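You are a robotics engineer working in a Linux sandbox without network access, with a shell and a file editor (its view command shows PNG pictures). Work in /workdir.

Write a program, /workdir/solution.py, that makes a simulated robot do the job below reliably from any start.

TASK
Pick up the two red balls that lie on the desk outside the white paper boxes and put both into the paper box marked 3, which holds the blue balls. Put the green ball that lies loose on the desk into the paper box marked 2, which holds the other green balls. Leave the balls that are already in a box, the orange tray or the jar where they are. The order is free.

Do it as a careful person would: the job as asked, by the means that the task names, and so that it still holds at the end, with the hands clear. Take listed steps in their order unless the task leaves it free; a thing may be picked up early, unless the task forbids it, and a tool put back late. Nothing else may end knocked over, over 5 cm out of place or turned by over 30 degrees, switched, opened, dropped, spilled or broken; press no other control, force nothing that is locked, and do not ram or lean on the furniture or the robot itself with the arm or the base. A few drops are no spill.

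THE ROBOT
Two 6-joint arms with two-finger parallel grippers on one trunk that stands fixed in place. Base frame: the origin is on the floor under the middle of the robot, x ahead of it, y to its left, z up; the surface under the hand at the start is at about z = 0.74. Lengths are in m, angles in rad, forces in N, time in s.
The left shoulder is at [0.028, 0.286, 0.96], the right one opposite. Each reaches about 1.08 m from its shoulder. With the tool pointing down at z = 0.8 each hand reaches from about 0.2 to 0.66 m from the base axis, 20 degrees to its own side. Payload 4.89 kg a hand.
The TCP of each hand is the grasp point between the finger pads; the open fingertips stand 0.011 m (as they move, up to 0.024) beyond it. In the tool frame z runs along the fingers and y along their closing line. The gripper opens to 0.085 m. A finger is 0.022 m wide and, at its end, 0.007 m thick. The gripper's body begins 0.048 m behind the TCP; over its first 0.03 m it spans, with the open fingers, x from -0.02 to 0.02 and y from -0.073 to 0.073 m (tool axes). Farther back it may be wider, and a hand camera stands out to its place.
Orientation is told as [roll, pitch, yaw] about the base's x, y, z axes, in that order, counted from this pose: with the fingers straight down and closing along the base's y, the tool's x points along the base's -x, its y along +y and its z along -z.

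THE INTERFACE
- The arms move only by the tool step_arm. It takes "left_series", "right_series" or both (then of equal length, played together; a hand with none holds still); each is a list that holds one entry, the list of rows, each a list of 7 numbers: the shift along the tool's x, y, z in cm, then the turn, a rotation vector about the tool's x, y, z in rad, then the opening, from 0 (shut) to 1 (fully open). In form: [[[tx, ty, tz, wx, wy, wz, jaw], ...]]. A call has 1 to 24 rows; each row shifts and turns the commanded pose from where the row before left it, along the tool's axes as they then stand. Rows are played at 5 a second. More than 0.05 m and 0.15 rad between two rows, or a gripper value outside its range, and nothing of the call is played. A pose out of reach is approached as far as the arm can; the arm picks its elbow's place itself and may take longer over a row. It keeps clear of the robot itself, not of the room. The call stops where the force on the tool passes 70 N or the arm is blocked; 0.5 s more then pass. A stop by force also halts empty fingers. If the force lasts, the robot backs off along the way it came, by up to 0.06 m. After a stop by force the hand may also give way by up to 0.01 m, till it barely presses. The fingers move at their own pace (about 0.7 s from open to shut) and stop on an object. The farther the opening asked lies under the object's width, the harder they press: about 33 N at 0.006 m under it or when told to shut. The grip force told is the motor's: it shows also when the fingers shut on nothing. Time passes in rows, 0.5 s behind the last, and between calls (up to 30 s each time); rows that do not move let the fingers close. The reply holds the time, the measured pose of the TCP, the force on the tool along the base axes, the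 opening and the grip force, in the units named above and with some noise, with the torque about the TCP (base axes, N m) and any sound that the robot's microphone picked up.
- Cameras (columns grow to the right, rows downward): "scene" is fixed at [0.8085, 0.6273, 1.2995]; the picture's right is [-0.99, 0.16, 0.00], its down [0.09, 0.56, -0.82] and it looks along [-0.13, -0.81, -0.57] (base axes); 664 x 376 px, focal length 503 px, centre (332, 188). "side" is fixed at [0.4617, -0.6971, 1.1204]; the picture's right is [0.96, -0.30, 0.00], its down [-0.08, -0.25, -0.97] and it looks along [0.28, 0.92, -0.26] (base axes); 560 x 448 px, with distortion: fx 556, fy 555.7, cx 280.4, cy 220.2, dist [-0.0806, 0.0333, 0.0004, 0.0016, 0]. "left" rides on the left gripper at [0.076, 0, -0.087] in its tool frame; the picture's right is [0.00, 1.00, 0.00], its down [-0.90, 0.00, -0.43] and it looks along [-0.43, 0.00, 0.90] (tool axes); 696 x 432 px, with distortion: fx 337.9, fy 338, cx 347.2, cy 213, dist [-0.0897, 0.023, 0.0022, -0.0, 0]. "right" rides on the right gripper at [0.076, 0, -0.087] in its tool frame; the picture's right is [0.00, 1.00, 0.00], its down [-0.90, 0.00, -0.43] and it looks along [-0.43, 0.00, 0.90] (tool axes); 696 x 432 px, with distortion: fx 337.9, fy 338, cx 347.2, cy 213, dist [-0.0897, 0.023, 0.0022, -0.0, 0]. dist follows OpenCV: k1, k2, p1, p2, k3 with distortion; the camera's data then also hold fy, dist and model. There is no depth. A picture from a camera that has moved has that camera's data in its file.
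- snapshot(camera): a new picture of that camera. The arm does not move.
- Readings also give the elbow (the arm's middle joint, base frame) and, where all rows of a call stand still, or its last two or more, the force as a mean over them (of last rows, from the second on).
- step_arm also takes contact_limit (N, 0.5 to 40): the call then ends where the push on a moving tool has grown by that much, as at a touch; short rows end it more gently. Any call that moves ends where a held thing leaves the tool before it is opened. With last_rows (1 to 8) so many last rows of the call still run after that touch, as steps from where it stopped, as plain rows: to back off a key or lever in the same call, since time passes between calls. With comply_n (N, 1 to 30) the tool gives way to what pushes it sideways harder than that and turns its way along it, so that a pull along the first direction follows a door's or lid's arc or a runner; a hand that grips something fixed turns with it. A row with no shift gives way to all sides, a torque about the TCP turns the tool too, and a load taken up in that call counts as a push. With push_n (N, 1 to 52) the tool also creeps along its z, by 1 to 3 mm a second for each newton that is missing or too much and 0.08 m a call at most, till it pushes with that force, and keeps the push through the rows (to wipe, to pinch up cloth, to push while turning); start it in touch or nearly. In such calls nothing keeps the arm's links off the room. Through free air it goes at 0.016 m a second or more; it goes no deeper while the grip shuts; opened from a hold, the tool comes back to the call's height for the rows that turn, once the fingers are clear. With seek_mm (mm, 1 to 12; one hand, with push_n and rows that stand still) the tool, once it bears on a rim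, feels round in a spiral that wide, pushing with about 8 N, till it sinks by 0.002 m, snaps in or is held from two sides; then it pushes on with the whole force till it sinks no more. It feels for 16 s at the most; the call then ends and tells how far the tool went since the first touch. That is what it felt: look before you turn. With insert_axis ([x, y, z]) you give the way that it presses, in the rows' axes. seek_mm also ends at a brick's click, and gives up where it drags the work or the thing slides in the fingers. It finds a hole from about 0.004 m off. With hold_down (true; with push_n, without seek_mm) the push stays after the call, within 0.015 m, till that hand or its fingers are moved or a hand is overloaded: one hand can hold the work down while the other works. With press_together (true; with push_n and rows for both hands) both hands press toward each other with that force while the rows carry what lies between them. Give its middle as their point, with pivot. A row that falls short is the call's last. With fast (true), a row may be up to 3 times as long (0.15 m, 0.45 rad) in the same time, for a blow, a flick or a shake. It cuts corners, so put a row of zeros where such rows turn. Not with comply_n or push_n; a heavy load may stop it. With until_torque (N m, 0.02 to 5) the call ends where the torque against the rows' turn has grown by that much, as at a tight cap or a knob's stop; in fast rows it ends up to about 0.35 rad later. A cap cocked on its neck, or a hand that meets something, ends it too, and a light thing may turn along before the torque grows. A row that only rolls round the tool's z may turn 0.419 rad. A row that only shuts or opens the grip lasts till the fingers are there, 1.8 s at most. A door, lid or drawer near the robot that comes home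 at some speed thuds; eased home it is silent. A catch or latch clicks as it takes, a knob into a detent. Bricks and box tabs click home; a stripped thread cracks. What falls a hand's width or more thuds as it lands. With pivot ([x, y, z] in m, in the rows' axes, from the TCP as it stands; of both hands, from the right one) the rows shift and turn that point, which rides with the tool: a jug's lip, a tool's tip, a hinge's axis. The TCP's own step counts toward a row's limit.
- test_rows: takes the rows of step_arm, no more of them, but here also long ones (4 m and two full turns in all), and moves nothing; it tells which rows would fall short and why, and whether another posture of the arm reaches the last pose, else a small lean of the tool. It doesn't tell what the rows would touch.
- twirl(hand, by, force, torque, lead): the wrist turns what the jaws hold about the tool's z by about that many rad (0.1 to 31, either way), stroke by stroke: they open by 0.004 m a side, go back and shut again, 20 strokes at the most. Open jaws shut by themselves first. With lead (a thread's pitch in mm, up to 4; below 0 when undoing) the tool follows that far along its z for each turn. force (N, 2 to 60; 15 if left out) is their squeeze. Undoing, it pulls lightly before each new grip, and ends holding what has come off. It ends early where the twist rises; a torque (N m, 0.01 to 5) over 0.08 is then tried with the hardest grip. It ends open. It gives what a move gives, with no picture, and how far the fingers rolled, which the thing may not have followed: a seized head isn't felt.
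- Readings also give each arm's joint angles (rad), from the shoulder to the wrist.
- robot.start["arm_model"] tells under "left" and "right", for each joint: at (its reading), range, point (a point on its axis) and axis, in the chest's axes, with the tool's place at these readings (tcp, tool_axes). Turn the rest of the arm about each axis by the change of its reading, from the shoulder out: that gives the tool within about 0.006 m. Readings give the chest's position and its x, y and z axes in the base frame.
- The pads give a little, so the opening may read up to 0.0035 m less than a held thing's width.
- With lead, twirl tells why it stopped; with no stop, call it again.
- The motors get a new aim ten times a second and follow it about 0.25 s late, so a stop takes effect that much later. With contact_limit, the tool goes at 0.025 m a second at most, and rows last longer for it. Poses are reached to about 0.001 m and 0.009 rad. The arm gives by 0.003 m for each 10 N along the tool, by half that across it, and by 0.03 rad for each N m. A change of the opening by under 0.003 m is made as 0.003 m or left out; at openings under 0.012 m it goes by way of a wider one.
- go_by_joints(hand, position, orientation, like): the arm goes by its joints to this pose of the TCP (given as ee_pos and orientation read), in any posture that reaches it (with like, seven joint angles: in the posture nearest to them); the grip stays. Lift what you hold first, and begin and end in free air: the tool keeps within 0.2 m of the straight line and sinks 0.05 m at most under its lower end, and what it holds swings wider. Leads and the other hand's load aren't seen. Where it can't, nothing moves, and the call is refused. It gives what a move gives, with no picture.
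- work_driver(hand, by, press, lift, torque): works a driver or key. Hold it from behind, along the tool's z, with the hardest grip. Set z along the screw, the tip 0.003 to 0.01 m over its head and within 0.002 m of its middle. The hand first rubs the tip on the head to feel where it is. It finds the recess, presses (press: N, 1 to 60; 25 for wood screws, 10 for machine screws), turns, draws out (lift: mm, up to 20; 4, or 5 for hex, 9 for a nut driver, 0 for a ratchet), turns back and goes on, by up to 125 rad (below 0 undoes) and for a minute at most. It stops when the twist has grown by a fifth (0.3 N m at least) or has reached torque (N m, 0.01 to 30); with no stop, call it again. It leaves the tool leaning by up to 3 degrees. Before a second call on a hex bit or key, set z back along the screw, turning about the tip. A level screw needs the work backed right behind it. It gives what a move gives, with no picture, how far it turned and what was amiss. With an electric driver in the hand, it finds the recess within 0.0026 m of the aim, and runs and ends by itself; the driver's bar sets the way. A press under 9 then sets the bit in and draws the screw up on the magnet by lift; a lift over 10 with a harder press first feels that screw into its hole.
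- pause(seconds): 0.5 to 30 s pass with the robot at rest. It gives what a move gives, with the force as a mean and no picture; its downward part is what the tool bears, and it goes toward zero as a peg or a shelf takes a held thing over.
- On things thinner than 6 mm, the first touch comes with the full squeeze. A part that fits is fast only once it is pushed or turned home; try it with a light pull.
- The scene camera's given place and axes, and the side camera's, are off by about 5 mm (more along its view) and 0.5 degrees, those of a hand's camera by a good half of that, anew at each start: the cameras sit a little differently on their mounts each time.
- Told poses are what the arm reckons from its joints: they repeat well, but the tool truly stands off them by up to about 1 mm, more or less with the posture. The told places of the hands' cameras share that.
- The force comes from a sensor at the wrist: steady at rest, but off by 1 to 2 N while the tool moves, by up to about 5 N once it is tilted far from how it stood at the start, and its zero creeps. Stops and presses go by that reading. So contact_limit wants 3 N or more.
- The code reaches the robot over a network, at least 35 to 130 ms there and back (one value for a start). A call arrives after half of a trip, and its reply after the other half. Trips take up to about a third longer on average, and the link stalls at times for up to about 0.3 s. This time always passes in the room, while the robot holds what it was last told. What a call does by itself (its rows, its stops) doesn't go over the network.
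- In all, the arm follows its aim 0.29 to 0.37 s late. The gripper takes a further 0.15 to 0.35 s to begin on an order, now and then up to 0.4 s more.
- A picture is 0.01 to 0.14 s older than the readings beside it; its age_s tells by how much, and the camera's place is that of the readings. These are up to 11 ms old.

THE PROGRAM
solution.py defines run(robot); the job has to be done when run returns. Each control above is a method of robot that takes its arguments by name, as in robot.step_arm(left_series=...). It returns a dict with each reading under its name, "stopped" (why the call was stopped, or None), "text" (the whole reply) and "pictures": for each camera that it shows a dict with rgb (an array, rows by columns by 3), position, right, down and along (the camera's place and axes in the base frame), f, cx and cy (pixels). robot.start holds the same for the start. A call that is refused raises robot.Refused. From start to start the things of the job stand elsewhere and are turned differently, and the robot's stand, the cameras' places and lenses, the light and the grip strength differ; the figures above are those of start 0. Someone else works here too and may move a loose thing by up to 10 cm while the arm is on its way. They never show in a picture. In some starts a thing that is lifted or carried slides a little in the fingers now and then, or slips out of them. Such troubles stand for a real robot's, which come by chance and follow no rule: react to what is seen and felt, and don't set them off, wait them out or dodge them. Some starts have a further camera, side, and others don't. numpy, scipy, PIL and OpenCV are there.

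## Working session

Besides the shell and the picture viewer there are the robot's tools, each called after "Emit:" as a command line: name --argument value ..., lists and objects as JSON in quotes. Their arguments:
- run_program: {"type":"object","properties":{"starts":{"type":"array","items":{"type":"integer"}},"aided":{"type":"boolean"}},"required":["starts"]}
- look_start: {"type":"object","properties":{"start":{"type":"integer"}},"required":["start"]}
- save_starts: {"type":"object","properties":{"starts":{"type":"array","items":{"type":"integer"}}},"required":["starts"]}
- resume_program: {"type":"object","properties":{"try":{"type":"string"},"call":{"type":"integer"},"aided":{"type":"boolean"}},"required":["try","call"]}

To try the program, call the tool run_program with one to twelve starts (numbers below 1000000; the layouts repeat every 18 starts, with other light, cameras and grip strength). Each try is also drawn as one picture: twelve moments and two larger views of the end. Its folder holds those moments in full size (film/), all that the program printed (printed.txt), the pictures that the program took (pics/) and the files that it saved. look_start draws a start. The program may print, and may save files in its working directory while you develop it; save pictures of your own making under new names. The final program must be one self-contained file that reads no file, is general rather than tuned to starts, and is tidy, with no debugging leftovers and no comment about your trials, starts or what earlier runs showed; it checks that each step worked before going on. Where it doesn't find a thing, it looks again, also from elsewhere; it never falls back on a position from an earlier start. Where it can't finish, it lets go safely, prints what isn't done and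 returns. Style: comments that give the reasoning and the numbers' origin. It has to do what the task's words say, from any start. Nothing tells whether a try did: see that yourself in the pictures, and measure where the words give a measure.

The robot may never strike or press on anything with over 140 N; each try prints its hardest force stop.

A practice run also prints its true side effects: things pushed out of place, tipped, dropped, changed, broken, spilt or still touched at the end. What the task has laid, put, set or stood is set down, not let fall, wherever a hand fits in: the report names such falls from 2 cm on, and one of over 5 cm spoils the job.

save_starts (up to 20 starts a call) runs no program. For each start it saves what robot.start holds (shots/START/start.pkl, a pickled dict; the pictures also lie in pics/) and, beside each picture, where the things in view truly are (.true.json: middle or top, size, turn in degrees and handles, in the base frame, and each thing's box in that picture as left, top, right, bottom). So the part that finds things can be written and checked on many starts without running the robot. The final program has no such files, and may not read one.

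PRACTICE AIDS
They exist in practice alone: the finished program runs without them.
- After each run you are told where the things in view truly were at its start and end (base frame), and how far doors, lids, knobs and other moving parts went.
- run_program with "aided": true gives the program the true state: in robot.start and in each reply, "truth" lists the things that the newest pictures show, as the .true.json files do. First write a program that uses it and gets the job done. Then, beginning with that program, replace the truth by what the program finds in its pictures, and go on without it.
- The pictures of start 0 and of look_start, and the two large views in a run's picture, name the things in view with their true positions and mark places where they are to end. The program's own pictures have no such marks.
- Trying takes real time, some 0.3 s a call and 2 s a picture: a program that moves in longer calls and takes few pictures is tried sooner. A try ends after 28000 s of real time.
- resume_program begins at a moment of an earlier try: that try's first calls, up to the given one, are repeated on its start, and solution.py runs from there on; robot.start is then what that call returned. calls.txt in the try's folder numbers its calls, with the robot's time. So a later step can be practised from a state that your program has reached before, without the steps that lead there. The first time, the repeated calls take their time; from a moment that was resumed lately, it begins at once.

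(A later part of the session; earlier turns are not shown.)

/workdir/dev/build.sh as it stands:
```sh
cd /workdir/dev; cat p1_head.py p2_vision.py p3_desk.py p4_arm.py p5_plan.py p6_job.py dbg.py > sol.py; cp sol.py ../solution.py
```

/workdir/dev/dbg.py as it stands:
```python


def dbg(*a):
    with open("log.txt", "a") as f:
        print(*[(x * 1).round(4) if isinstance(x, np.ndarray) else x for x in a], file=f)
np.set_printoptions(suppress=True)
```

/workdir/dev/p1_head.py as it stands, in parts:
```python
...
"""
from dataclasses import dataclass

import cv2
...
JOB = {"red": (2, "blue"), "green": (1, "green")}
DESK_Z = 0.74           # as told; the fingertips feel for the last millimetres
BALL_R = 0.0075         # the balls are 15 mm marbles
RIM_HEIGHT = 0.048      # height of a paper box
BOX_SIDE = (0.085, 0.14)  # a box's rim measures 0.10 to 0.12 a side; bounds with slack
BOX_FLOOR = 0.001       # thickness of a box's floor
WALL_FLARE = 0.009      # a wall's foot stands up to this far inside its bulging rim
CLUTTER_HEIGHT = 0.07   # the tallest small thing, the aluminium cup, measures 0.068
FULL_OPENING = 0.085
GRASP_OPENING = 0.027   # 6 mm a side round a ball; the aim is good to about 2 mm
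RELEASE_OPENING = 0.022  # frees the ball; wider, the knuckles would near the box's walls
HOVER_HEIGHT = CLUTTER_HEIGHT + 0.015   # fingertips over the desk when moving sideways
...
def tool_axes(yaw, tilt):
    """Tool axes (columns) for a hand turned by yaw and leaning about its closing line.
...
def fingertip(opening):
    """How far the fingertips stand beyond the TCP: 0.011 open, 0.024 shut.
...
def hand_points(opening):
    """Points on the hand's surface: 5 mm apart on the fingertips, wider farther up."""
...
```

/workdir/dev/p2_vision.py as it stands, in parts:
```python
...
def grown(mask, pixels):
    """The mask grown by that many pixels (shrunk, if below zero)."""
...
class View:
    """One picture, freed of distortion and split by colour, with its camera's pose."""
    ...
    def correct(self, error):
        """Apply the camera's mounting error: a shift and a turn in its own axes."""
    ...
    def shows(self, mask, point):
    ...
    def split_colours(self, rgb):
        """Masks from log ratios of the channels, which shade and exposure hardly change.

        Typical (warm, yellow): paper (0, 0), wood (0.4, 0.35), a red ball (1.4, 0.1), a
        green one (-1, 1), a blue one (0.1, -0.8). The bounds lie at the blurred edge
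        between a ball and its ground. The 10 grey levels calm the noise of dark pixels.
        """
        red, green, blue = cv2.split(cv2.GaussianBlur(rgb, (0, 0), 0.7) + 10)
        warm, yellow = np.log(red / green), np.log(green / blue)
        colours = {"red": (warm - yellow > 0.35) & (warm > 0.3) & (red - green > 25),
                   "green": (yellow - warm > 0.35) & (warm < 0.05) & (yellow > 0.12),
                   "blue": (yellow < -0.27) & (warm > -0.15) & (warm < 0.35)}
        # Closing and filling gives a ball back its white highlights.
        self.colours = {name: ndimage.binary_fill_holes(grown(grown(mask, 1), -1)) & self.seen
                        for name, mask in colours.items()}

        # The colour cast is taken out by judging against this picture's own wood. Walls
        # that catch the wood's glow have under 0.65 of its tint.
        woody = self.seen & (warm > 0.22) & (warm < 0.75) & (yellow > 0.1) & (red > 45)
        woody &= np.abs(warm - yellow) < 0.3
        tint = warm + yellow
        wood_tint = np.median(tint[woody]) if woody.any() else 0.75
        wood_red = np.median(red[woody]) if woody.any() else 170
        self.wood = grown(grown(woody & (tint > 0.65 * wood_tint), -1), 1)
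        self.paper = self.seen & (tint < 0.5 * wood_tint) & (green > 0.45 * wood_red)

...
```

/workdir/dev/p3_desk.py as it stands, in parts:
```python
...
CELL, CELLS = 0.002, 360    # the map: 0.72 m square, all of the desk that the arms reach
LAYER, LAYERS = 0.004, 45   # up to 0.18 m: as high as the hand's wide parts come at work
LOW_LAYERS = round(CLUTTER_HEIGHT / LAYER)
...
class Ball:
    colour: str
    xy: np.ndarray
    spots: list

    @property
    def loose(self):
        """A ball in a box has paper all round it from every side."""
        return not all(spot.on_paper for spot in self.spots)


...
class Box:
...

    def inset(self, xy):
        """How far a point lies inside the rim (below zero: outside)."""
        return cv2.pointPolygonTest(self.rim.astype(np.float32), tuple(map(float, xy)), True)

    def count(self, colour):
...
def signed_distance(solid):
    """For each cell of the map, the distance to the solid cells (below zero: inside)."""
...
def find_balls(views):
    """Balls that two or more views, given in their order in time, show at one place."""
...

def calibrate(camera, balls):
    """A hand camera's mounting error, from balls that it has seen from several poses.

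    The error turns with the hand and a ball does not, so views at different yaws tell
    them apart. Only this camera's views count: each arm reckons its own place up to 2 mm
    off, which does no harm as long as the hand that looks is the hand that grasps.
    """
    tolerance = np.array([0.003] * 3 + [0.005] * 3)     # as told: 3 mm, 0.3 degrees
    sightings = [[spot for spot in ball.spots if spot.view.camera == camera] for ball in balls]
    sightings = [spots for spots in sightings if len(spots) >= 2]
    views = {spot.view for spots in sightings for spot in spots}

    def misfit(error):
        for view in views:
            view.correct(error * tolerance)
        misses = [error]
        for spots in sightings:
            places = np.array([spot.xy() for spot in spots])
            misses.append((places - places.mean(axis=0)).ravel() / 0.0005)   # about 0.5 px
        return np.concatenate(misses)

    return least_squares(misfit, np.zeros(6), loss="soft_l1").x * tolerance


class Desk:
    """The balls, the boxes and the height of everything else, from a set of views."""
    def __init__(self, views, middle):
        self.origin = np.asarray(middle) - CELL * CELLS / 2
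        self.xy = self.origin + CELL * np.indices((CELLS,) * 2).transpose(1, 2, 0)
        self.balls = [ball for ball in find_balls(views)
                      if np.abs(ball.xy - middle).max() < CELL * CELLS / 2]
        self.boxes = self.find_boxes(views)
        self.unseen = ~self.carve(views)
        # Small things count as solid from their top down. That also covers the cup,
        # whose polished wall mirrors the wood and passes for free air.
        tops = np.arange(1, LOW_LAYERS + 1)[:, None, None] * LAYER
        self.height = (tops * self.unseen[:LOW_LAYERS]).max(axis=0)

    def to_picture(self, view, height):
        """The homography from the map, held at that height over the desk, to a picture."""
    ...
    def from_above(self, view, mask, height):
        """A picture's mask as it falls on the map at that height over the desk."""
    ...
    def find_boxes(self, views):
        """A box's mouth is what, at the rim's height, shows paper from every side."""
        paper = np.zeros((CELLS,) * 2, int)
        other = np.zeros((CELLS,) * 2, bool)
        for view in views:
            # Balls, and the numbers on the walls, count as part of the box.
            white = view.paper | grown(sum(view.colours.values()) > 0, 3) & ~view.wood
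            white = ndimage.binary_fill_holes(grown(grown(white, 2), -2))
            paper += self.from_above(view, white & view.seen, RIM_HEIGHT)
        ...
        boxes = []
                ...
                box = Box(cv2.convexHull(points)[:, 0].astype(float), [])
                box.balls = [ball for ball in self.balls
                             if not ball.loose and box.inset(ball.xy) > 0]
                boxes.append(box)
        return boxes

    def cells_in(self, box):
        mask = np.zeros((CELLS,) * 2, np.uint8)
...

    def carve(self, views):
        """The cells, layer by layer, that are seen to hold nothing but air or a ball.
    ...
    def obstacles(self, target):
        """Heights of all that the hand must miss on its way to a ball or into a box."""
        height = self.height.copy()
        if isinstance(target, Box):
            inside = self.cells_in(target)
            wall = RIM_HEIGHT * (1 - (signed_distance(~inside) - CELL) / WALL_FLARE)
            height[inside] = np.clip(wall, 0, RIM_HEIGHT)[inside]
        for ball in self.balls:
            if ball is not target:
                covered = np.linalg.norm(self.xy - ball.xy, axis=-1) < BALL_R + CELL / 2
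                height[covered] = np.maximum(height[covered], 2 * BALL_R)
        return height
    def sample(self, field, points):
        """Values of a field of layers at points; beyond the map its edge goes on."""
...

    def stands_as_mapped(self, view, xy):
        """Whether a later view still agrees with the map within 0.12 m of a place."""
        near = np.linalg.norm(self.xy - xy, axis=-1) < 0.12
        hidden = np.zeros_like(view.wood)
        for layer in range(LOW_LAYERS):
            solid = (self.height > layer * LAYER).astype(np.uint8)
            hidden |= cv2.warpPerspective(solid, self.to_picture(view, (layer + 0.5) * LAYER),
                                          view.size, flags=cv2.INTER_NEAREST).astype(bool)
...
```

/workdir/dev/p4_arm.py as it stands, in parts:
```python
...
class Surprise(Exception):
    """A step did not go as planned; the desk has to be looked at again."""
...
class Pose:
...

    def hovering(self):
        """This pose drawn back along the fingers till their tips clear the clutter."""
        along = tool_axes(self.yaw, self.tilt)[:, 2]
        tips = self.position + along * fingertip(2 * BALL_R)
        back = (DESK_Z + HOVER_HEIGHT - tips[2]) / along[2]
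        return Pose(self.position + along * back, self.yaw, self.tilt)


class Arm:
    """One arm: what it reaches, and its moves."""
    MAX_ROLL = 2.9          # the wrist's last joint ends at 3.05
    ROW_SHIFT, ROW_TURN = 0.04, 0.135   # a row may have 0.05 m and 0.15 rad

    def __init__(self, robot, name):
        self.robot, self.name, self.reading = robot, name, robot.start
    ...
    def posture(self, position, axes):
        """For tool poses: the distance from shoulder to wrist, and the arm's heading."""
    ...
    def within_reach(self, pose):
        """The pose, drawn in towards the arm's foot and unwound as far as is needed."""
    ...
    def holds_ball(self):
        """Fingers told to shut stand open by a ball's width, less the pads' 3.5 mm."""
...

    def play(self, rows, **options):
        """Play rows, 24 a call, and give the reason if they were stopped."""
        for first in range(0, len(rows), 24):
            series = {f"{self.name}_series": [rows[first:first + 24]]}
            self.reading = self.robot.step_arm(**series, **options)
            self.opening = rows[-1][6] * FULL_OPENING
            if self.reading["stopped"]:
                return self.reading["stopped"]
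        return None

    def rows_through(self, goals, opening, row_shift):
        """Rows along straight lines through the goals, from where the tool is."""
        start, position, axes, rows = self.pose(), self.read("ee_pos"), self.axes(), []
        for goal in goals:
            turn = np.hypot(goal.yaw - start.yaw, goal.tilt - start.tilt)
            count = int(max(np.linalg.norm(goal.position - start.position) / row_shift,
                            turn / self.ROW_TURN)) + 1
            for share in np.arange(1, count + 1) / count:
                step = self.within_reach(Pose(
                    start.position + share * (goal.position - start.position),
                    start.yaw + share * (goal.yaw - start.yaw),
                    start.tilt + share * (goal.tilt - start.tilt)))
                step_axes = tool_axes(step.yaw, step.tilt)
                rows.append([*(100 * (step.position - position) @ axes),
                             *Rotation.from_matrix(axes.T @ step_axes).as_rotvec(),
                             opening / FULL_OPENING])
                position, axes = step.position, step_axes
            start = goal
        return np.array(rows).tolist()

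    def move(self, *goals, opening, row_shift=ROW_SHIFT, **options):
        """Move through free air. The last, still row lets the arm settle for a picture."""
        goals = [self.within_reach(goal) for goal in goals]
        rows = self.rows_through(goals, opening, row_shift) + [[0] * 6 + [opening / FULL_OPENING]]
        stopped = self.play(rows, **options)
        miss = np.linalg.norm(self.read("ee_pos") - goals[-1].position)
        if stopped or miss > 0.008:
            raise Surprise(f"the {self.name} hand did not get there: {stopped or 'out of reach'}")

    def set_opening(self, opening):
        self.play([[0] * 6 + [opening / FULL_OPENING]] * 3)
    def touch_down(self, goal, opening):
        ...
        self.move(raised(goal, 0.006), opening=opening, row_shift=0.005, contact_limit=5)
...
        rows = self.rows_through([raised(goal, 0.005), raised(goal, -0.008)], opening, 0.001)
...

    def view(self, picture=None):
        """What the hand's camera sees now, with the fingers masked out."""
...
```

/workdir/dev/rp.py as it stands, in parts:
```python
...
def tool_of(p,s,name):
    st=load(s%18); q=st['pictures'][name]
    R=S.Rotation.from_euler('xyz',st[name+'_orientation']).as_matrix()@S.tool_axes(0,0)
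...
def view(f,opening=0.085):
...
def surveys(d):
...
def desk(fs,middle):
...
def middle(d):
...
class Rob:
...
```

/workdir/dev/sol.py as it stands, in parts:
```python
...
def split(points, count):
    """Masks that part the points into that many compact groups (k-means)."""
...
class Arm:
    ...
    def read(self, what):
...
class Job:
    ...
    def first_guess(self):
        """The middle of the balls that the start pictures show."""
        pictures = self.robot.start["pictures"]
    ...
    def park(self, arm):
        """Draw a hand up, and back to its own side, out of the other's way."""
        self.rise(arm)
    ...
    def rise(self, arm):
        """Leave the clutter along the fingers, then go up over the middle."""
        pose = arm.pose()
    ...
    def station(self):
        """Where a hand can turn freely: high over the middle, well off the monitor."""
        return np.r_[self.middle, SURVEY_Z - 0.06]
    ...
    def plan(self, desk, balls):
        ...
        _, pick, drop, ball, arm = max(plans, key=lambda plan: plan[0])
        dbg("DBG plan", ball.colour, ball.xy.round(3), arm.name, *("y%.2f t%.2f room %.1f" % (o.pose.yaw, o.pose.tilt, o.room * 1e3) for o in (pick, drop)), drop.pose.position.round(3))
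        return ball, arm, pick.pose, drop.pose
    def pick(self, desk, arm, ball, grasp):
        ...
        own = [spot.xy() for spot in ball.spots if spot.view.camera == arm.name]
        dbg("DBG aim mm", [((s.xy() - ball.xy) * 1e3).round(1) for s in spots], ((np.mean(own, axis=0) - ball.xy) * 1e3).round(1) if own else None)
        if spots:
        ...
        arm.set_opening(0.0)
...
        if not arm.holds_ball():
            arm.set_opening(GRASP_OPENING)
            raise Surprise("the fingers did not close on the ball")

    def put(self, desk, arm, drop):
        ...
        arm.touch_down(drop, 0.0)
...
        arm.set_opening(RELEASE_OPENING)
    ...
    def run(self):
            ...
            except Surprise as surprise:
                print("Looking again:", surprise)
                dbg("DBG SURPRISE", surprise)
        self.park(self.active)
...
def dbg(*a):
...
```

View /workdir/dev/a.png

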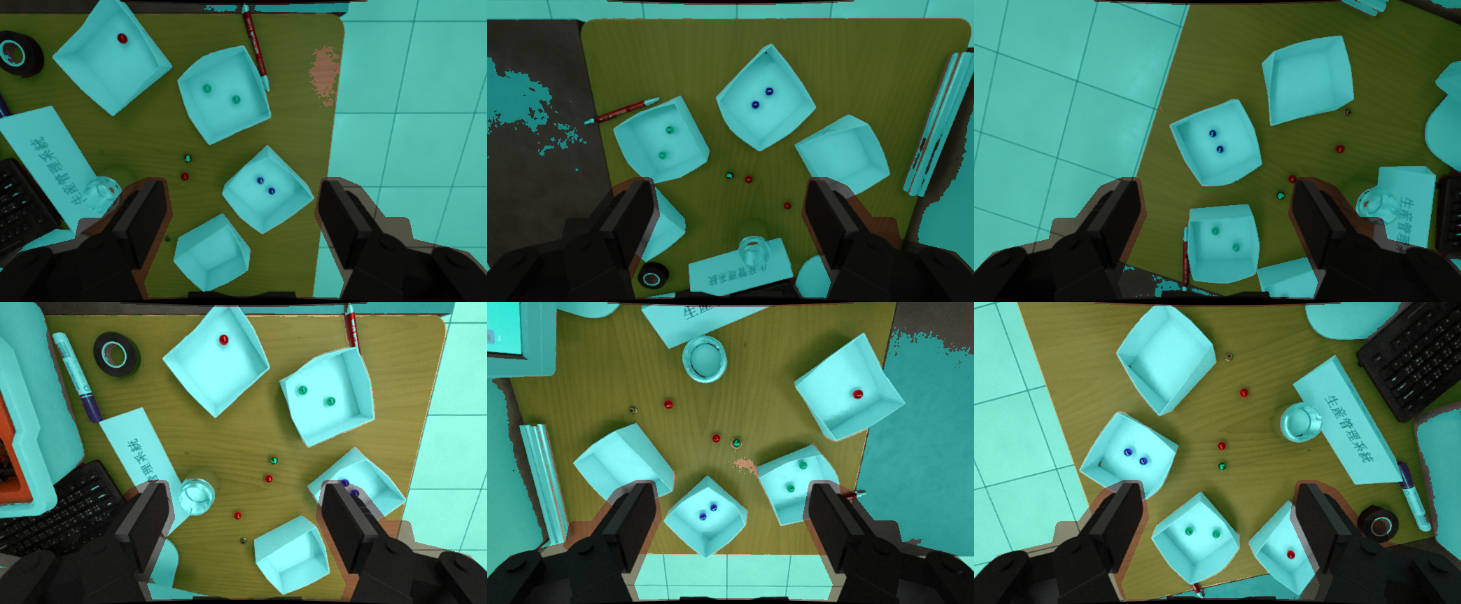

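```bash
cd /workdir/dev; mkdir -p v1; cp p*.py v1/
python3 - <<'E'
import re
def sub(f,a,b):
    s=open(f).read(); assert s.count(a)==1,(f,a,s.count(a)); open(f,'w').write(s.replace(a,b))
sub('p1_head.py',"BOX_FLOOR = 0.001       # thickness of a box's floor\n","")
sub('p3_desk.py','''    spots: list

    @property
    def loose(self):
        """A ball in a box has paper all round it from every side."""
        return not all(spot.on_paper for spot in self.spots)
''','''    spots: list
    loose: bool = True      # it lies in no box
''')
sub('p3_desk.py','''        self.unseen = ~self.carve(views)
''','''        # Paper all round it from every side puts a ball in a box, found or not.
        for ball in self.balls:
            ball.loose = not (all(spot.on_paper for spot in ball.spots)
                              or any(ball in box.balls for box in self.boxes))
        self.unseen = ~self.carve(views)
''')
sub('p3_desk.py','''                box.balls = [ball for ball in self.balls
                             if not ball.loose and box.inset(ball.xy) > 0]
''','''                box.balls = [ball for ball in self.balls if box.holds(ball)]
''')
sub('p3_desk.py','''    def inset(self, xy):
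        """How far a point lies inside the rim (below zero: outside)."""
        return cv2.pointPolygonTest(self.rim.astype(np.float32), tuple(map(float, xy)), True)
''','''    def holds(self, ball):
        """Inside, a ball's middle is its radius within the rim; outside, at best under it."""
        inset = cv2.pointPolygonTest(self.rim.astype(np.float32), tuple(map(float, ball.xy)), True)
        return inset > (0 if all(spot.on_paper for spot in ball.spots) else 2 * BALL_R)
''')
sub('p3_desk.py','''        """Heights of all that the hand must miss on its way to a ball or into a box."""
        height = self.height.copy()
        if isinstance(target, Box):
            inside = self.cells_in(target)
            wall = RIM_HEIGHT * (1 - (signed_distance(~inside) - CELL) / WALL_FLARE)
            height[inside] = np.clip(wall, 0, RIM_HEIGHT)[inside]
        for ball in self.balls:
            if ball is not target:
''','''        """Heights of all that the hand must miss; target is the ball that it is to take."""
        height = self.height.copy()
        for box in self.boxes:
            inside = self.cells_in(box)
            wall = RIM_HEIGHT * (1 - (signed_distance(~inside) - CELL) / WALL_FLARE)
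            height[inside] = np.clip(wall, 0, RIM_HEIGHT)[inside]
        for ball in self.balls:
            if ball is not target:
''')
sub('p3_desk.py','''    def stands_as_mapped(self, view, xy):
        """Whether a later view still agrees with the map within 0.12 m of a place."""
        near = np.linalg.norm(self.xy - xy, axis=-1) < 0.12
''','''    def stands_as_mapped(self, view, xy):
        """Whether a later view agrees with the map where a hand at xy would come down."""
        near = np.linalg.norm(self.xy - xy, axis=-1) < 0.06
        for box in self.boxes:
            if box.inset(xy) > 0:
                near |= self.cells_in(box)
''')
sub('p3_desk.py','''    def holds(self, ball):
        """Inside, a ball's middle is its radius within the rim; outside, at best under it."""
        inset = cv2.pointPolygonTest(self.rim.astype(np.float32), tuple(map(float, ball.xy)), True)
        return inset > (0 if all(spot.on_paper for spot in ball.spots) else 2 * BALL_R)
''','''    def inset(self, xy):
        """How far a point lies inside the rim (below zero: outside)."""
        return cv2.pointPolygonTest(self.rim.astype(np.float32), tuple(map(float, xy)), True)
''')
sub('p3_desk.py','''                box.balls = [ball for ball in self.balls if box.holds(ball)]
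''','''                box.balls = [ball for ball in self.balls if box.inset(ball.xy) > BALL_R]
''')
E
cat > t8.py <<'E'
from rp import *
import sys
for d in sorted(glob.glob('/workdir/runs/007*'))[:10]:
    sv=surveys(d); m=middle(d)
    D,V=desk(sv[0],m)
    fs=[f for f in sorted(glob.glob(d+'/pics/*.png')) if f>sv[0][-1] and f<sv[1][0]]
    out=[]
    for f,op in((fs[0],.027),(fs[2],.015)):
        v=view(f,op); xy=v.tcp[:2]
        for sh in((0,0),(.01,0),(0,.01),(-.01,0),(0,-.01),(.02,0),(0,.02),(-.02,0),(0,-.02),(.05,0),(0,-.05),(-.1,0)):
            v.position=v.told_position+np.r_[sh,0]
            r=[]; S.dbg=lambda s: r.append(s.split()[-1])
            D.stands_as_mapped(v,xy); out.append(r[0])
        out.append('|')
    print(d[-7:],*out)
E
sh build.sh; python3 t8.py
```

```text
start38 0.16 0.16 0.36 1.16 3.16 0.20 1.92 4.24 12.68 10.64 48.08 38.60 | 0.00 0.00 2.08 7.80 2.52 4.20 4.88 18.64 9.52 13.64 31.60 67.72 |
start39 0.52 0.52 0.52 0.56 1.68 0.52 0.52 1.68 7.96 5.56 34.40 35.44 | 0.00 0.00 0.04 2.12 0.00 2.64 3.52 11.36 3.52 8.80 30.04 67.64 |
start40 0.44 0.44 0.44 0.44 0.44 1.40 0.44 0.44 1.12 13.28 17.08 12.28 | 0.00 1.84 0.00 0.00 0.88 8.24 2.56 7.24 4.36 12.16 29.84 68.32 |
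start41 0.16 0.16 0.16 0.16 0.28 0.16 0.16 0.24 4.48 5.08 23.24 29.44 | 0.00 0.28 0.96 1.24 0.00 5.36 4.28 11.52 3.32 11.32 28.40 67.80 |
start42 0.24 0.24 0.24 0.24 0.24 0.24 0.24 0.24 0.24 10.68 13.92 0.00 | 0.00 0.00 0.00 2.12 0.00 4.64 2.44 10.72 4.40 12.48 29.24 68.28 |
start44 0.24 0.24 0.24 0.24 0.24 0.24 0.24 0.24 0.24 0.24 0.20 22.84 | 0.00 0.00 0.80 0.00 0.00 3.68 5.36 8.28 1.28 6.48 28.12 68.48 |
start48 0.48 0.48 0.48 0.48 0.48 0.48 0.48 0.48 0.48 8.20 3.68 0.00 | 0.00 0.00 0.00 2.28 0.00 2.60 2.96 11.28 4.72 8.32 32.36 67.36 |
start49 0.20 0.20 0.20 0.40 1.84 1.04 3.80 1.80 4.00 3.20 13.72 17.88 | 0.00 0.00 0.00 0.72 0.68 4.00 4.52 5.20 4.08 27.20 9.80 33.00 |
start50 0.20 0.20 0.20 0.20 0.20 0.68 0.20 0.20 0.24 8.36 12.84 7.68 | 0.00 0.00 0.60 1.64 0.00 3.40 9.16 6.96 3.52 28.40 10.60 35.40 |
start52 0.32 0.32 0.32 0.32 0.32 0.64 0.32 0.32 0.32 12.96 10.92 0.00 | 0.00 1.32 1.52 0.24 0.00 6.40 5.16 10.96 3.12 9.32 29.32 65.80 |
```

```bash
cd /workdir/dev
cat > p5_plan.py <<'E'
# ---------------------------------------------------------------------------------------
# Choosing hand poses
# ---------------------------------------------------------------------------------------

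AMPLE_ROOM = 0.012      # more room round the hand than this is no better
SAFE_ROOM = 0.002       # the map's error; with less, more views are worth having
LEAST_ROOM = -0.006     # the map errs on the solid side, and a paper box gives way
RELAY_COST = 0.008      # the room worth as much as handing a ball over by way of the desk
ROLLS = np.arange(-23, 24) * 0.12   # the wrist's range, with slack


def list_grips():
    """Ways to hold a ball: the tilts, the ball's places in the tool frame, the costs.

    The pads' lower corner is 1 mm over the surface. With a lean the ball sits towards
    that corner, where the pads reach farthest down it. Next to a wall it may sit 5 mm to
    either side of that. Its middle stays 4 mm within the pads' edges. Plainest first.
    """
    grips = []
    for shift in (0, -0.005, 0.005):
        for tilt in sorted(np.arange(-9, 10) * 0.06, key=abs):      # up to 31 degrees
            sin, cos = np.sin(tilt), np.cos(tilt)
            across = shift - 0.012 * sin
            depth = (BALL_R - 0.001 - 0.011 * abs(sin) - across * sin) / cos
            if min(depth, 0.011 - abs(across)) >= 0.004:
                grips.append((tilt, (across, 0, fingertip(2 * BALL_R) - depth),
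                              0.012 * abs(tilt) + 0.8 * abs(shift)))
    return map(np.array, zip(*grips))


GRIP_TILTS, GRIP_PLACES, GRIP_COSTS = list_grips()


@dataclass
class Option:
    """A hand pose with its room and its merit, which is counted in m of room."""
    pose: Pose
    room: float
    merit: float


@dataclass
class Plan:
    planner: "Planner"
    arm: Arm
    pick: Pose
    drop: Pose
    room: float
    merit: float


class Planner:
    """Plans the moving of one ball, rating hand poses by the room that they leave."""

    def __init__(self, desk, ball, arms, failed):
        """failed: poses that have led to a surprise; others are preferred to them."""
        self.desk, self.ball, self.arms, self.failed = desk, ball, arms, failed
        height = desk.obstacles(ball)
        above = round(AMPLE_ROOM / LAYER) + 1
        beside = np.array([signed_distance(height > layer * LAYER)
                           for layer in range(LOW_LAYERS + above)])
        self.room = beside.copy()
        for up in range(1, above + 1):
            over = np.hypot(np.maximum(beside[:-up], 0), (up - 0.5) * LAYER)
            self.room[up:] = np.minimum(self.room[up:], over)
        # Over the clutter, air that no view has crossed may hold the monitor.
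        self.doubt = np.array([np.maximum(-signed_distance(unseen), 0) * (layer >= LOW_LAYERS)
                               for layer, unseen in enumerate(desk.unseen)])

    def options(self, arm, places, opening):
        """For each turn of the wrist, the best pose that has the ball at one of the places."""
        if len(places) == 0:
            return []
        shape = hand_points(opening)
        middles = np.c_[places, np.full(len(places), DESK_Z + BALL_R)]
        _, heading = arm.posture(middles.mean(axis=0), tool_axes(0, 0))
        options = []
        for yaw in heading + ROLLS:
            axes = tool_axes(yaw, GRIP_TILTS)
            positions = middles[:, None] - np.einsum("gij,gj->gi", axes, GRIP_PLACES)
            stretch, _ = arm.posture(positions, axes)
            usable = stretch < arm.max_stretch
            if opening == RELEASE_OPENING:  # setting down: the least lean that reaches
                usable &= np.cumsum(usable, axis=1) == 1
            place, grip = np.nonzero(usable)
            if len(place) == 0:
                continue
            positions, stretch = positions[place, grip], stretch[place, grip]
            points = positions[:, None] + (shape @ axes.transpose(0, 2, 1))[grip]
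            room = np.minimum(self.desk.sample(self.room, points).min(axis=1), AMPLE_ROOM)
            merit = (room - GRIP_COSTS[grip]
                     - 2 * np.maximum(0.005 - room, 0)      # the last 5 mm count threefold
                     - 0.1 * np.maximum(stretch - arm.max_stretch + 0.015, 0)
                     - 0.5 * self.desk.sample(self.doubt, points).mean(axis=1))
            for pose in self.failed:
                if abs(pose.yaw - yaw) < 0.5:
                    merit -= 0.01 * (np.linalg.norm(positions - pose.position, axis=1) < 0.015)
            best = merit.argmax()
            pose = Pose(positions[best], yaw, GRIP_TILTS[grip[best]])
            options.append(Option(pose, room[best], merit[best]))
        return options

    def places_in(self, box):
        """Places on a 4 mm grid, clear of the walls and of the balls that lie there."""
        inside = signed_distance(~self.desk.cells_in(box)) > 0.022
        places = self.desk.xy[::2, ::2][inside[::2, ::2]]
        gaps = cdist(places, [ball.xy for ball in box.balls]).min(axis=1) - 2 * BALL_R
        return places[gaps > 0.006]

    def places_on_desk(self):
        """Bare places, on a 12 mm grid, where either hand can take the ball up again."""
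        bare = (self.room[0] > 0.03) & (self.desk.height == 0)
        places = self.desk.xy[::6, ::6][bare[::6, ::6]]
        for pose in self.failed:
            places = places[np.linalg.norm(places - pose.position[:2], axis=1) > 0.05]
        points = np.c_[places, np.full(len(places), DESK_Z)]
        stretch = np.max([arm.posture(points, tool_axes(0, 0))[0] for arm in self.arms], axis=0)
        way = np.linalg.norm(places - self.ball.xy, axis=1)
        return places[np.argsort(stretch + 0.5 * way)[:6]]

    def plans(self, box):
        """The best way for each hand to bring the ball into the box, or to the other hand.

        The far side of the desk is in one hand's reach and the box may be in the other's.
        """
        into_box = {arm: self.options(arm, self.places_in(box), RELEASE_OPENING) for arm in self.arms}
        for arm, other in zip(self.arms, self.arms[::-1]):
            picks = self.options(arm, self.ball.xy[None], GRASP_OPENING)
            drops = list(into_box[arm])
            if into_box[other]:
                onward = max(option.merit for option in into_box[other]) - AMPLE_ROOM - RELAY_COST
                drops += [Option(option.pose, option.room, option.merit + onward)
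                          for option in self.options(arm, self.places_on_desk(), RELEASE_OPENING)]
            if picks and drops:
                yield max((Plan(self, arm, pick.pose, drop.pose, min(pick.room, drop.room),
                                pick.merit + drop.merit - turn_cost(pick.pose, drop.pose))
                           for pick in picks for drop in drops), key=lambda plan: plan.merit)


def turn_cost(pose, other):
    """Of two poses with about the same room, the one with less of a turn is better."""
    return 0.0015 * abs(pose.yaw - other.yaw)


E
cat > p6_job.py <<'E'
# ---------------------------------------------------------------------------------------
# The job
# ---------------------------------------------------------------------------------------

# Survey poses of each hand: x and y of the TCP from the middle of the work, yaw, tilt.
# The camera goes round the middle, so no side of a thing stays hidden, and the three
# yaws are what calibrates it. From this height one picture spans all four boxes.
SURVEY = {"left": [(-0.07, 0.05, 0.0, 0.15), (0.01, 0.07, -1.57, 0.1), (0.05, 0.09, -2.8, 0.3)],
          "right": [(-0.07, -0.10, 0.0, 0.15), (0.01, -0.10, 1.57, 0.1), (0.04, -0.05, 2.9, 0.3)]}
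SURVEY_Z = DESK_Z + 0.28
# Where the survey is repeated if something is not found or has no room round it. None
# of the shifts leads towards the monitor, which stands at the desk's far right.
SEARCH = [(0, 0), (-0.11, -0.11), (-0.12, 0.06), (0.03, 0.12)]
MAX_ROUNDS = 16         # three for the balls, one for the check, the rest for surprises
CARRY_ROW = 0.012       # 0.06 m/s: a marble that slips out rolls on at the hand's speed


class Job:
    def __init__(self, robot):
        self.robot = robot
        self.arms = [Arm(robot, "left"), Arm(robot, "right")]
        self.middle = self.first_guess()
        self.active = None      # the arm that is over the desk
        self.plan = None        # the last one
        self.failed = []        # hand poses that have led to a surprise
        self.slipped = False    # whether a ball has fallen out of the fingers
        self.wanted = {}        # by colour: how many such balls their box is to hold
        self.residents = {}     # by colour: where such balls lay in the other boxes
        self.undone = ["the desk could not be surveyed"]

    def first_guess(self):
        """The middle of the balls that the start pictures show."""
        pictures = self.robot.start["pictures"]
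        views = [arm.view(pictures[arm.name]) for arm in self.arms]
        views += [View(name, pictures[name]) for name in pictures if name not in SURVEY]
        places = []
        for xy in (spot.xy() for view in views for spot in view.spots):
            if all(np.linalg.norm(xy - known) > 0.02 for known in places):
                places.append(xy)
        # With too little in view, begin where the two hands' reaches overlap best.
        if len(places) < 4:
            return np.array([0.75, 0.0])
        places = np.array(places)
        away = np.linalg.norm(places - np.median(places, axis=0), axis=1)
        return places[away <= max(0.22, np.median(away))].mean(axis=0)

    def station(self):
        """Where a hand can turn freely: high over the middle, well off the monitor."""
        return np.r_[self.middle, SURVEY_Z - 0.06]

    def rise(self, arm):
        """Leave the clutter along the fingers, then go up over the middle."""
        pose = arm.pose()
        if pose.position[2] < SURVEY_Z - 0.1:
            arm.back_out()
            arm.move(Pose(self.station(), pose.yaw, pose.tilt))

    def park(self, arm):
        """Draw a hand up, and back to its own side, out of the other's way."""
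        self.rise(arm)
        arm.move(Pose(np.array([0.55, 0.38 * arm.side, DESK_Z + 0.33]), arm.pose().yaw, 0.0))

    def use(self, arm):
        for other in self.arms:
            if other is not arm and self.active in (other, None):
                self.park(other)
        self.active = arm

    def look_around(self, middle):
        views = []
        for arm in sorted(self.arms, key=lambda arm: arm is not self.active):
            self.use(arm)
            self.rise(arm)
            stops = SURVEY[arm.name]
            if abs(arm.pose().yaw - stops[-1][2]) < abs(arm.pose().yaw - stops[0][2]):
                stops = stops[::-1]
            for dx, dy, yaw, tilt in stops:
                arm.move(Pose(np.r_[middle + (dx, dy), SURVEY_Z], yaw, tilt), opening=FULL_OPENING)
                views.append(arm.view())
        return views

    def surveys(self):
        """Maps of the desk, each from the views so far and those round one more place."""
        views = []
        for shift in SEARCH:
            views += self.look_around(self.middle + shift)
            balls = find_balls(views)
            for arm in self.arms:
                arm.camera_error = calibrate(arm.name, balls)
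                for view in views:
                    if view.camera == arm.name:
                        view.correct(arm.camera_error)
            desk = Desk(views, self.middle)
            dbg("DBG", self.middle.round(3), [(b.colour[0] + "L" * b.loose, *b.xy.round(4).tolist()) for b in desk.balls], ["".join(b.colour[0] for b in x.balls) for x in desk.boxes])
            yield desk

    def take_stock(self, desk):
        """The balls that are still to be moved, each with its box. Notes what is not done."""
        moves, self.undone = [], []
        for colour, (number, mark) in JOB.items():
            box = desk.box_of(mark)
            if box is None:
                self.undone.append(f"the box with the {mark} balls was not found")
                continue
            short = self.wanted.setdefault(colour, box.count(colour) + number) - box.count(colour)
            outside = [ball for ball in desk.balls if ball.colour == colour and ball not in box.balls]
            balls = [ball for ball in outside if ball.loose]
            boxed = [ball for ball in outside if not ball.loose]
            if not self.slipped:
                self.residents[colour] = [ball.xy for ball in boxed]
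            elif len(balls) < short and colour in self.residents:
                balls += newcomers(boxed, self.residents[colour])   # fell into another box
            if balls or short > 0:
                self.undone.append(f"{max(short, len(balls))} of the {colour} balls did not get "
                                   f"into the box with the {mark} ones")
            moves += [(ball, box) for ball in balls]
        return moves

    def choose(self):
        """The plan with the most merit, so hemmed-in balls go last; None if there is none."""
        for desk in self.surveys():
            plans = [plan for ball, box in self.take_stock(desk)
                     for plan in Planner(desk, ball, self.arms, self.failed).plans(box)]
            plan = max((plan for plan in plans if plan.room > LEAST_ROOM),
                       key=lambda plan: plan.merit, default=None)
            dbg("DBG plans", *("%s %s r%.1f m%.1f;" % (p.planner.ball.colour, p.arm.name, p.room * 1e3, p.merit * 1e3) for p in plans))
            if not self.undone or plan and plan.room > SAFE_ROOM:
                break
        if plan: dbg("DBG plan", plan.planner.ball.colour, plan.planner.ball.xy.round(3), plan.arm.name, *("y%.2f t%.2f" % (o.yaw, o.tilt) for o in (plan.pick, plan.drop)), "room %.1f" % (plan.room * 1e3), plan.drop.position.round(3))
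        return plan

    @contextmanager
    def trying(self, pose):
        """Remembers a pose at which something went wrong."""
        self.failed.append(pose)
        yield
        self.failed.pop()

    def pick(self, plan):
        arm, desk, ball, grasp = plan.arm, plan.planner.desk, plan.planner.ball, plan.pick
        self.use(arm)
        with self.trying(grasp):
            arm.move(Pose(self.station(), grasp.yaw, grasp.tilt), grasp.hovering(), opening=GRASP_OPENING)

            # A last look from close by: the ball, or a thing beside it, may have been moved.
            view = arm.view()
            if not view.shows(view.colours[ball.colour], [*ball.xy, DESK_Z + 1.5 * BALL_R]):
                raise Surprise(f"the {ball.colour} ball is not seen where it was")
            if not desk.stands_as_mapped(view, ball.xy):
                raise Surprise("things near the ball are not as they were")
            for spot in view.spots:
                if np.linalg.norm(spot.xy() - ball.xy) < BALL_R:
                    dbg("DBG aim mm", ((spot.xy() - ball.xy) * 1e3).round(1))
                    grasp = grasp.shifted([*(spot.xy() - ball.xy), 0])

            arm.touch_down(grasp)
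            arm.set_opening(0.0)
            dbg("DBG shut", arm.read("opening"), arm.read("grip_force"), arm.read("wrist_force"))
            if not arm.holds_ball():
                arm.set_opening(GRASP_OPENING)
                raise Surprise("the fingers did not close on the ball")

    def put(self, arm, desk, drop):
        """Carry the ball over, set it on the surface and let go."""
        try:
            arm.back_out()
            # The hand turns in the second half of the way, which is farther off the monitor.
            start, hover = arm.pose(), drop.hovering()
            arm.move(start.shifted((hover.position - start.position) / 2), hover, row_shift=CARRY_ROW)
            if not arm.holds_ball():
                raise Surprise("the ball is no longer in the fingers")
            with self.trying(drop):
                if not desk.stands_as_mapped(arm.view(), drop.position[:2]):
                    raise Surprise("the place for the ball is not as it was")
                arm.touch_down(drop)
        except Surprise:
            arm.set_opening(0.0)    # gives empty fingers the time to shut
            self.slipped |= not arm.holds_ball()
            raise
        dbg("DBG before release", arm.read("opening"))
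        arm.set_opening(RELEASE_OPENING)
        arm.back_out()

    def set_aside(self):
        """Lay a ball that is still in the hand on the desk, rather than survey with it."""
        arm, planner = self.active, self.plan.planner
        options = planner.options(arm, planner.places_on_desk(), RELEASE_OPENING)
        if not options:
            raise Surprise("there is no bare place for the ball")
        best = max(options, key=lambda option: option.merit - turn_cost(arm.pose(), option.pose))
        dbg("DBG aside", best.pose, best.room)
        self.put(arm, planner.desk, best.pose)

    def run(self):
        idle_rounds = 0
        for rounds in range(MAX_ROUNDS + 3):    # the last three only to lay a ball down
            try:
                if self.active and self.active.holds_ball():
                    self.set_aside()
                if rounds >= MAX_ROUNDS:
                    break
                self.plan = self.choose()
                if self.plan:
                    self.pick(self.plan)
                    self.put(self.plan.arm, self.plan.planner.desk, self.plan.drop)
                # A thing moved in the midst of a survey blurs the map: try one afresh.
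                idle_rounds = 0 if self.plan else idle_rounds + 1
                if not self.undone or idle_rounds == 2:
                    break
            except Surprise as surprise:
                print("Looking again:", surprise)
                dbg("DBG SURPRISE", surprise)
        try:
            if self.active:
                self.park(self.active)
        except Surprise as surprise:
            self.undone.append(str(surprise))
        print("Not done: " + "; ".join(self.undone) if self.undone else "The three balls are in their boxes.")


def run(robot):
    Job(robot).run()
E
python3 - <<'E'
def sub(f,a,b):
    s=open(f).read(); assert s.count(a)==1,(f,a,s.count(a)); open(f,'w').write(s.replace(a,b))
sub('p1_head.py',"from dataclasses import dataclass\n","from contextlib import contextmanager\nfrom dataclasses import dataclass\n")
sub('p3_desk.py','''def calibrate(camera, balls):''','''def newcomers(balls, earlier_places):
    """The balls that are left once each earlier place has claimed the one nearest to it."""
    for xy in earlier_places:
        balls = sorted(balls, key=lambda ball: np.linalg.norm(ball.xy - xy))[1:]
    return balls


def calibrate(camera, balls):''')
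sub('p3_desk.py','''    def cells_in(self, box):''','''    def box_of(self, colour):
        """The box that holds most of the boxed balls of that colour, or None."""
        boxed = sum(ball.colour == colour and not ball.loose for ball in self.balls)
        return next((box for box in self.boxes if box.count(colour) > boxed / 2), None)

    def cells_in(self, box):''')
s=open('p3_desk.py').read()
i=s.index('    def stands_as_mapped')
s=s[:i]+'''    def stands_as_mapped(self, view, xy):
        """Whether a later view agrees with the map where a hand at xy would come down.

        It does not if a ball or paper has arrived, or if wood shows in a box's mouth.
        """
        def is_near(places):    # the parts of the hand that go under a rim span 0.1 m
            return np.linalg.norm(places - xy, axis=-1) < 0.06

        places = [ball.xy for ball in self.balls]
        if any(is_near(spot.xy()) and cdist([spot.xy()], places).min() > BALL_R for spot in view.spots):
            dbg("DBG unknown ball", [(s.colour, s.xy().round(3)) for s in view.spots])
            return False
        known = view.any_ball.copy()
        for layer in range(LOW_LAYERS):
            solid = (self.height > layer * LAYER).astype(np.uint8)
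            known |= cv2.warpPerspective(solid, self.to_picture(view, (layer + 0.5) * LAYER),
                                         view.size, flags=cv2.INTER_NEAREST).astype(bool)
        changed = self.from_above(view, view.paper & ~grown(known, 10), 0) & is_near(self.xy)
        for box in self.boxes:
            if box.inset(xy) > 0:
                changed |= self.from_above(view, view.wood, RIM_HEIGHT) & grown(self.cells_in(box), -3)
        dbg("DBG changed area cm2 %.2f" % (grown(changed, -1).sum() * CELL ** 2 * 1e4))
        return grown(changed, -1).sum() * CELL ** 2 < 1e-4     # a box moved by 1 to 2 cm


'''
open('p3_desk.py','w').write(s)
sub('p3_desk.py',"grown(sum(view.colours.values()) > 0, 3)","grown(view.any_ball, 3)")
sub('p2_vision.py','''                        for name, mask in colours.items()}
''','''                        for name, mask in colours.items()}
        self.any_ball = np.any(list(self.colours.values()), axis=0)
''')
sub('p4_arm.py','''    def hovering(self):
''','''    def shifted(self, shift):
        return Pose(self.position + shift, self.yaw, self.tilt)

    def hovering(self):
''')
sub('p4_arm.py','''        back = (DESK_Z + HOVER_HEIGHT - tips[2]) / along[2]
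        return Pose(self.position + along * back, self.yaw, self.tilt)
''','''        return self.shifted(along * (DESK_Z + HOVER_HEIGHT - tips[2]) / along[2])
''')
s=open('p4_arm.py').read()
i=s.index('    def play(self'); j=s.index('    def view(self')
s=s[:i]+'''    def play(self, rows, **options):
        """Play rows with the opening last asked for; give the reason if they were stopped."""
        rows = [[*map(float, row), self.opening / FULL_OPENING] for row in rows]
        for first in range(0, len(rows), 24):
            series = {f"{self.name}_series": [rows[first:first + 24]]}
            try:
                self.reading = self.robot.step_arm(**series, **options)
            except self.robot.Refused as refusal:
                raise Surprise(f"a move was refused: {refusal}") from refusal
            if self.reading["stopped"]:
                return self.reading["stopped"]
        return None

    def rows_through(self, goals, row_shift):
        """Rows along straight lines through the goals, from where the tool is."""
        start, position, axes, rows = self.pose(), self.read("ee_pos"), self.axes(), []
        for goal in goals:
            turn = np.hypot(goal.yaw - start.yaw, goal.tilt - start.tilt)
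            count = int(max(np.linalg.norm(goal.position - start.position) / row_shift,
                            turn / self.ROW_TURN)) + 1
            for share in np.arange(1, count + 1) / count:
                step = self.within_reach(Pose(
                    start.position + share * (goal.position - start.position),
                    start.yaw + share * (goal.yaw - start.yaw),
                    start.tilt + share * (goal.tilt - start.tilt)))
                step_axes = tool_axes(step.yaw, step.tilt)
                rows.append([*(100 * (step.position - position) @ axes),
                             *Rotation.from_matrix(axes.T @ step_axes).as_rotvec()])
                position, axes = step.position, step_axes
            start = goal
        return rows

    def move(self, *goals, opening=None, row_shift=ROW_SHIFT, **options):
        """Move through free air. The last, still row lets the arm settle for a picture."""
        self.opening = self.opening if opening is None else opening
        goals = [self.within_reach(goal) for goal in goals]
        stopped = self.play(self.rows_through(goals, row_shift) + [self.STILL], **options)
        miss = np.linalg.norm(self.read("ee_pos") - goals[-1].position)
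        if stopped or miss > 0.008:
            raise Surprise(f"the {self.name} hand did not get there: {stopped or 'out of reach'}")

    def set_opening(self, opening):
        self.opening = opening
        self.play([self.STILL] * 3)

    def touch_down(self, goal):
        """Go down along the fingers to a pose that just clears the surface.

        The last 8 mm are felt for, since a held ball may stand out of the pads. At 5 mm/s
        the stop's delay of 0.25 s adds only about 4 N. Then the hand rises till it bears
        on nothing.
        """
        self.move(goal.shifted([0, 0, 0.008]), row_shift=0.005, contact_limit=5)
        dbg("DBG above", self.read("ee_pos") - goal.position, self.read("wrist_force"))
        rows = self.rows_through([goal.shifted([0, 0, z]) for z in (0.007, -0.008)], 0.001)
        stopped = self.play(rows, contact_limit=3)
        if not stopped:
            raise Surprise("the hand felt no surface where it should be")
        dbg("DBG touch", self.read("ee_pos") - goal.position, self.read("wrist_force"), self.reading["stopped"][:90])
        self.move(self.pose().shifted([0, 0, 0.0012]))

    def back_out(self):
        """Draw back along the fingers, slowly, if their tips are down among the things."""
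        hover = self.pose().hovering()
        if hover.position[2] > self.read("ee_pos")[2] + 0.003:
            self.move(hover, row_shift=0.012)

'''+s[j:]
s=s.replace('''# a row may have 0.05 m and 0.15 rad
''','''# a row may have 0.05 m and 0.15 rad
    STILL = [0] * 6
''')
open('p4_arm.py','w').write(s)
E
sh build.sh
cat > t9.py <<'E'
from rp import *
import time,sys
S.dbg=lambda *a:None
for d in sys.argv[1:]:
    d=glob.glob('/workdir/runs/'+d)[0]
    s=int(d.split('start')[-1]); J=S.Job(Rob(s))
    for sv in surveys(d):
        D,V=desk(sv,middle(d)); t=time.time()
        mv=J.take_stock(D)
        P=[p for b,x in mv for p in S.Planner(D,b,J.arms,[]).plans(x)]
        print(s,'%.1fs'%(time.time()-t),*("%s %s r%.1f m%.1f t%.2f %s;" % (p.planner.ball.colour[0], p.arm.name[0], p.room * 1e3, p.merit * 1e3,p.pick.tilt,p.drop.position[:2].round(2)) for p in P), len(J.undone))
print(len(S.GRIP_TILTS))
E
python3 t9.py 007_start50 006_start11
```

```text
50 7.8s r l r6.5 m15.0 t-0.18 [0.9  0.06]; r r r12.0 m8.8 t0.00 [ 0.77 -0.07]; r r r12.0 m6.3 t-0.12 [ 0.77 -0.07]; g l r7.5 m17.6 t0.00 [0.72 0.01]; g r r7.5 m18.0 t0.00 [0.72 0.01]; 2
50 4.8s r l r6.5 m15.3 t-0.18 [0.9  0.06]; r r r12.0 m9.4 t0.00 [ 0.77 -0.07]; r r r12.0 m6.3 t-0.12 [ 0.77 -0.07]; 1
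50 1.7s r r r12.0 m1.3 t-0.12 [ 0.77 -0.07]; 1
50 0.0s 0
11 6.0s r l r7.2 m7.8 t-0.30 [0.95 0.06]; r r r9.8 m2.1 t-0.12 [ 0.85 -0.05]; r l r7.0 m2.5 t-0.54 [0.95 0.06]; r r r12.0 m5.0 t-0.12 [ 0.82 -0.07]; g l r7.5 m12.8 t-0.42 [0.77 0.01]; g r r7.5 m15.2 t-0.18 [0.77 0.01]; 2
11 3.5s r l r7.5 m10.9 t-0.24 [0.95 0.06]; r r r11.0 m4.2 t-0.12 [ 0.88 -0.02]; r l r7.2 m3.1 t-0.54 [0.95 0.06]; r r r12.0 m5.1 t0.12 [ 0.82 -0.07]; 1
11 1.4s r l r3.5 m-0.6 t-0.54 [0.92 0.1 ]; r r r12.0 m0.7 t-0.12 [ 0.82 -0.07]; 1
11 0.0s 0
31
```

```bash
cd /workdir/dev
python3 - <<'E'
def sub(f,a,b):
    s=open(f).read(); assert s.count(a)==1,(f,a,s.count(a)); open(f,'w').write(s.replace(a,b))
sub('p5_plan.py',"RELAY_COST = 0.008      # the room worth as much as handing a ball over by way of the desk","RELAY_COST = 0.012      # by way of the desk only if a direct plan is very poor")
sub('p5_plan.py','''                onward = max(option.merit for option in into_box[other]) - AMPLE_ROOM - RELAY_COST
                drops += [Option(option.pose, option.room, option.merit + onward)
                          for option in self.options(arm, self.places_on_desk(), RELEASE_OPENING)]
            if picks and drops:
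                yield max((Plan(self, arm, pick.pose, drop.pose, min(pick.room, drop.room),
                                pick.merit + drop.merit - turn_cost(pick.pose, drop.pose))
                           for pick in picks for drop in drops), key=lambda plan: plan.merit)
''','''                onward = max(into_box[other], key=lambda option: option.merit)
                drops += [Option(aside.pose, min(aside.room, onward.room),
                                 aside.merit - AMPLE_ROOM + onward.merit - RELAY_COST)
                          for aside in self.options(arm, self.places_on_desk(), RELEASE_OPENING)]
            if picks and drops:
                yield max((Plan(self, arm, pick.pose, drop.pose, min(pick.room, drop.room),
                                pick.merit + drop.merit - turn_cost(pick.pose, drop.pose))
                           for pick in picks for drop in drops), key=Plan.rank)
''')
sub('p5_plan.py','''    drop: Pose
    room: float
    merit: float
''','''    drop: Pose
    room: float
    merit: float

    def rank(self):
        return self.room > SAFE_ROOM, self.merit
''')
sub('p6_job.py','''            plan = max((plan for plan in plans if plan.room > LEAST_ROOM),
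                       key=lambda plan: plan.merit, default=None)
''','''            plan = max((plan for plan in plans if plan.room > LEAST_ROOM), key=Plan.rank, default=None)
''')
E
cat > faults.py <<'E'


class Faulty(Job):
    """Development only: the robot itself makes the troubles, then the real code copes."""
    def __init__(self, robot, kinds):
        super().__init__(robot)
        self.rng = np.random.default_rng(int(robot.start["pictures"]["scene"]["rgb"].sum()))
        self.kinds = list(kinds); self.inner = False

    def pick(self, plan):
        self.kind = self.kinds.pop(0) if self.kinds else None
        arm, P = plan.arm, plan.planner
        dbg("FAULT", self.kind)
        if self.kind == "ball":
            d = np.linalg.norm(P.desk.xy - P.ball.xy, axis=-1)
            pl = P.desk.xy[(P.room[0] > 0.012) & (P.desk.height == 0) & (d > 0.03) & (d < 0.1)]
            for _ in range(30):
                xy = pl[self.rng.integers(len(pl))]
                o = [x for x in P.options(arm, xy[None], RELEASE_OPENING) if x.room > 0.001]
                if o: break
            dbg("FAULT ball to", xy)
            Job.pick(self, plan); Job.put(self, arm, P.desk, max(o, key=lambda x: x.merit).pose); self.rise(arm)
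        if self.kind == "box":
            self.use(arm); d = plan.drop
            box = [b for b in P.desk.boxes if b.inset(d.position[:2]) > 0]
            if box:
                box = box[0]; c = box.rim.mean(axis=0)
                others = P.desk.xy[(P.desk.height > 0) & ~grown(P.desk.cells_in(box), 8)]
                for _ in range(200):
                    a = self.rng.uniform(0, 6.283); u = np.array([np.cos(a), np.sin(a)]); n = self.rng.uniform(0.02, 0.07)
                    if cdist([c + u * n], np.vstack([others] + [b.xy for b in P.desk.balls if b.loose])).min() > 0.085 and u[0] < 0.3: break
                free = 0
                while box.inset(d.position[:2] + u * free) > 0.016: free += 0.001
                dbg("FAULT box by", u * n)
                arm.move(Pose(self.station(), d.yaw, d.tilt), d.hovering(), opening=0.0)
                arm.move(d.shifted([0, 0, 0.02]), row_shift=0.01)
                arm.move(d.shifted([*(u * (n + free)), 0.02]), row_shift=0.003)
                arm.move(d.shifted([*(u * (n + free - 0.01)), 0.02]), row_shift=0.003)
                self.rise(arm)
        Job.pick(self, plan)

    def put(self, arm, desk, drop):
        kind, self.kind = self.kind, None
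        if kind in ("slip", "lift"):
            if kind == "slip":
                arm.back_out(); start, hover = arm.pose(), drop.hovering()
                rows = arm.rows_through([start.shifted((hover.position - start.position) / 2), hover], CARRY_ROW)
            else:
                rows = arm.rows_through([arm.pose().hovering()], 0.012)
            k = int(self.rng.integers(0, max(1, min(len(rows) - 3, 20))))
            rows = [[*map(float, r), 0.0 if i < k else 0.3] for i, r in enumerate(rows[:k + 4])]
            arm.reading = self.robot.step_arm(**{arm.name + "_series": [rows]})
            dbg("FAULT dropped at", arm.read("ee_pos"), k)
            arm.set_opening(0.0); self.slipped = True
            raise Surprise("injected slip")
        Job.put(self, arm, desk, drop)


def run(robot):
    Faulty(robot, KINDS).run()
E
cat > buildf.sh <<'E'
cd /workdir/dev; sh build.sh; (cat sol.py faults.py; echo "KINDS = '$1'.split()") > ../solution.py
E
cat > lg.sh <<'E'
for d in /workdir/runs/$1*; do echo "== $d"; grep -E "${2:-plan |SURPRISE|FAULT|aside|unknown|^DBG \[}" $d/log.txt | sed -E "s/DBG //; s/^\[[^]]*\] //; s/\('[rgb]', [-0-9., ]*\),? ?//g" | cut -c1-230; tail -1 $d/printed.txt; done
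E
sh buildf.sh "slip slip lift"; python3 -c "import sys; sys.path.insert(0,'/workdir'); import solution"
```

```text
(no output)
```

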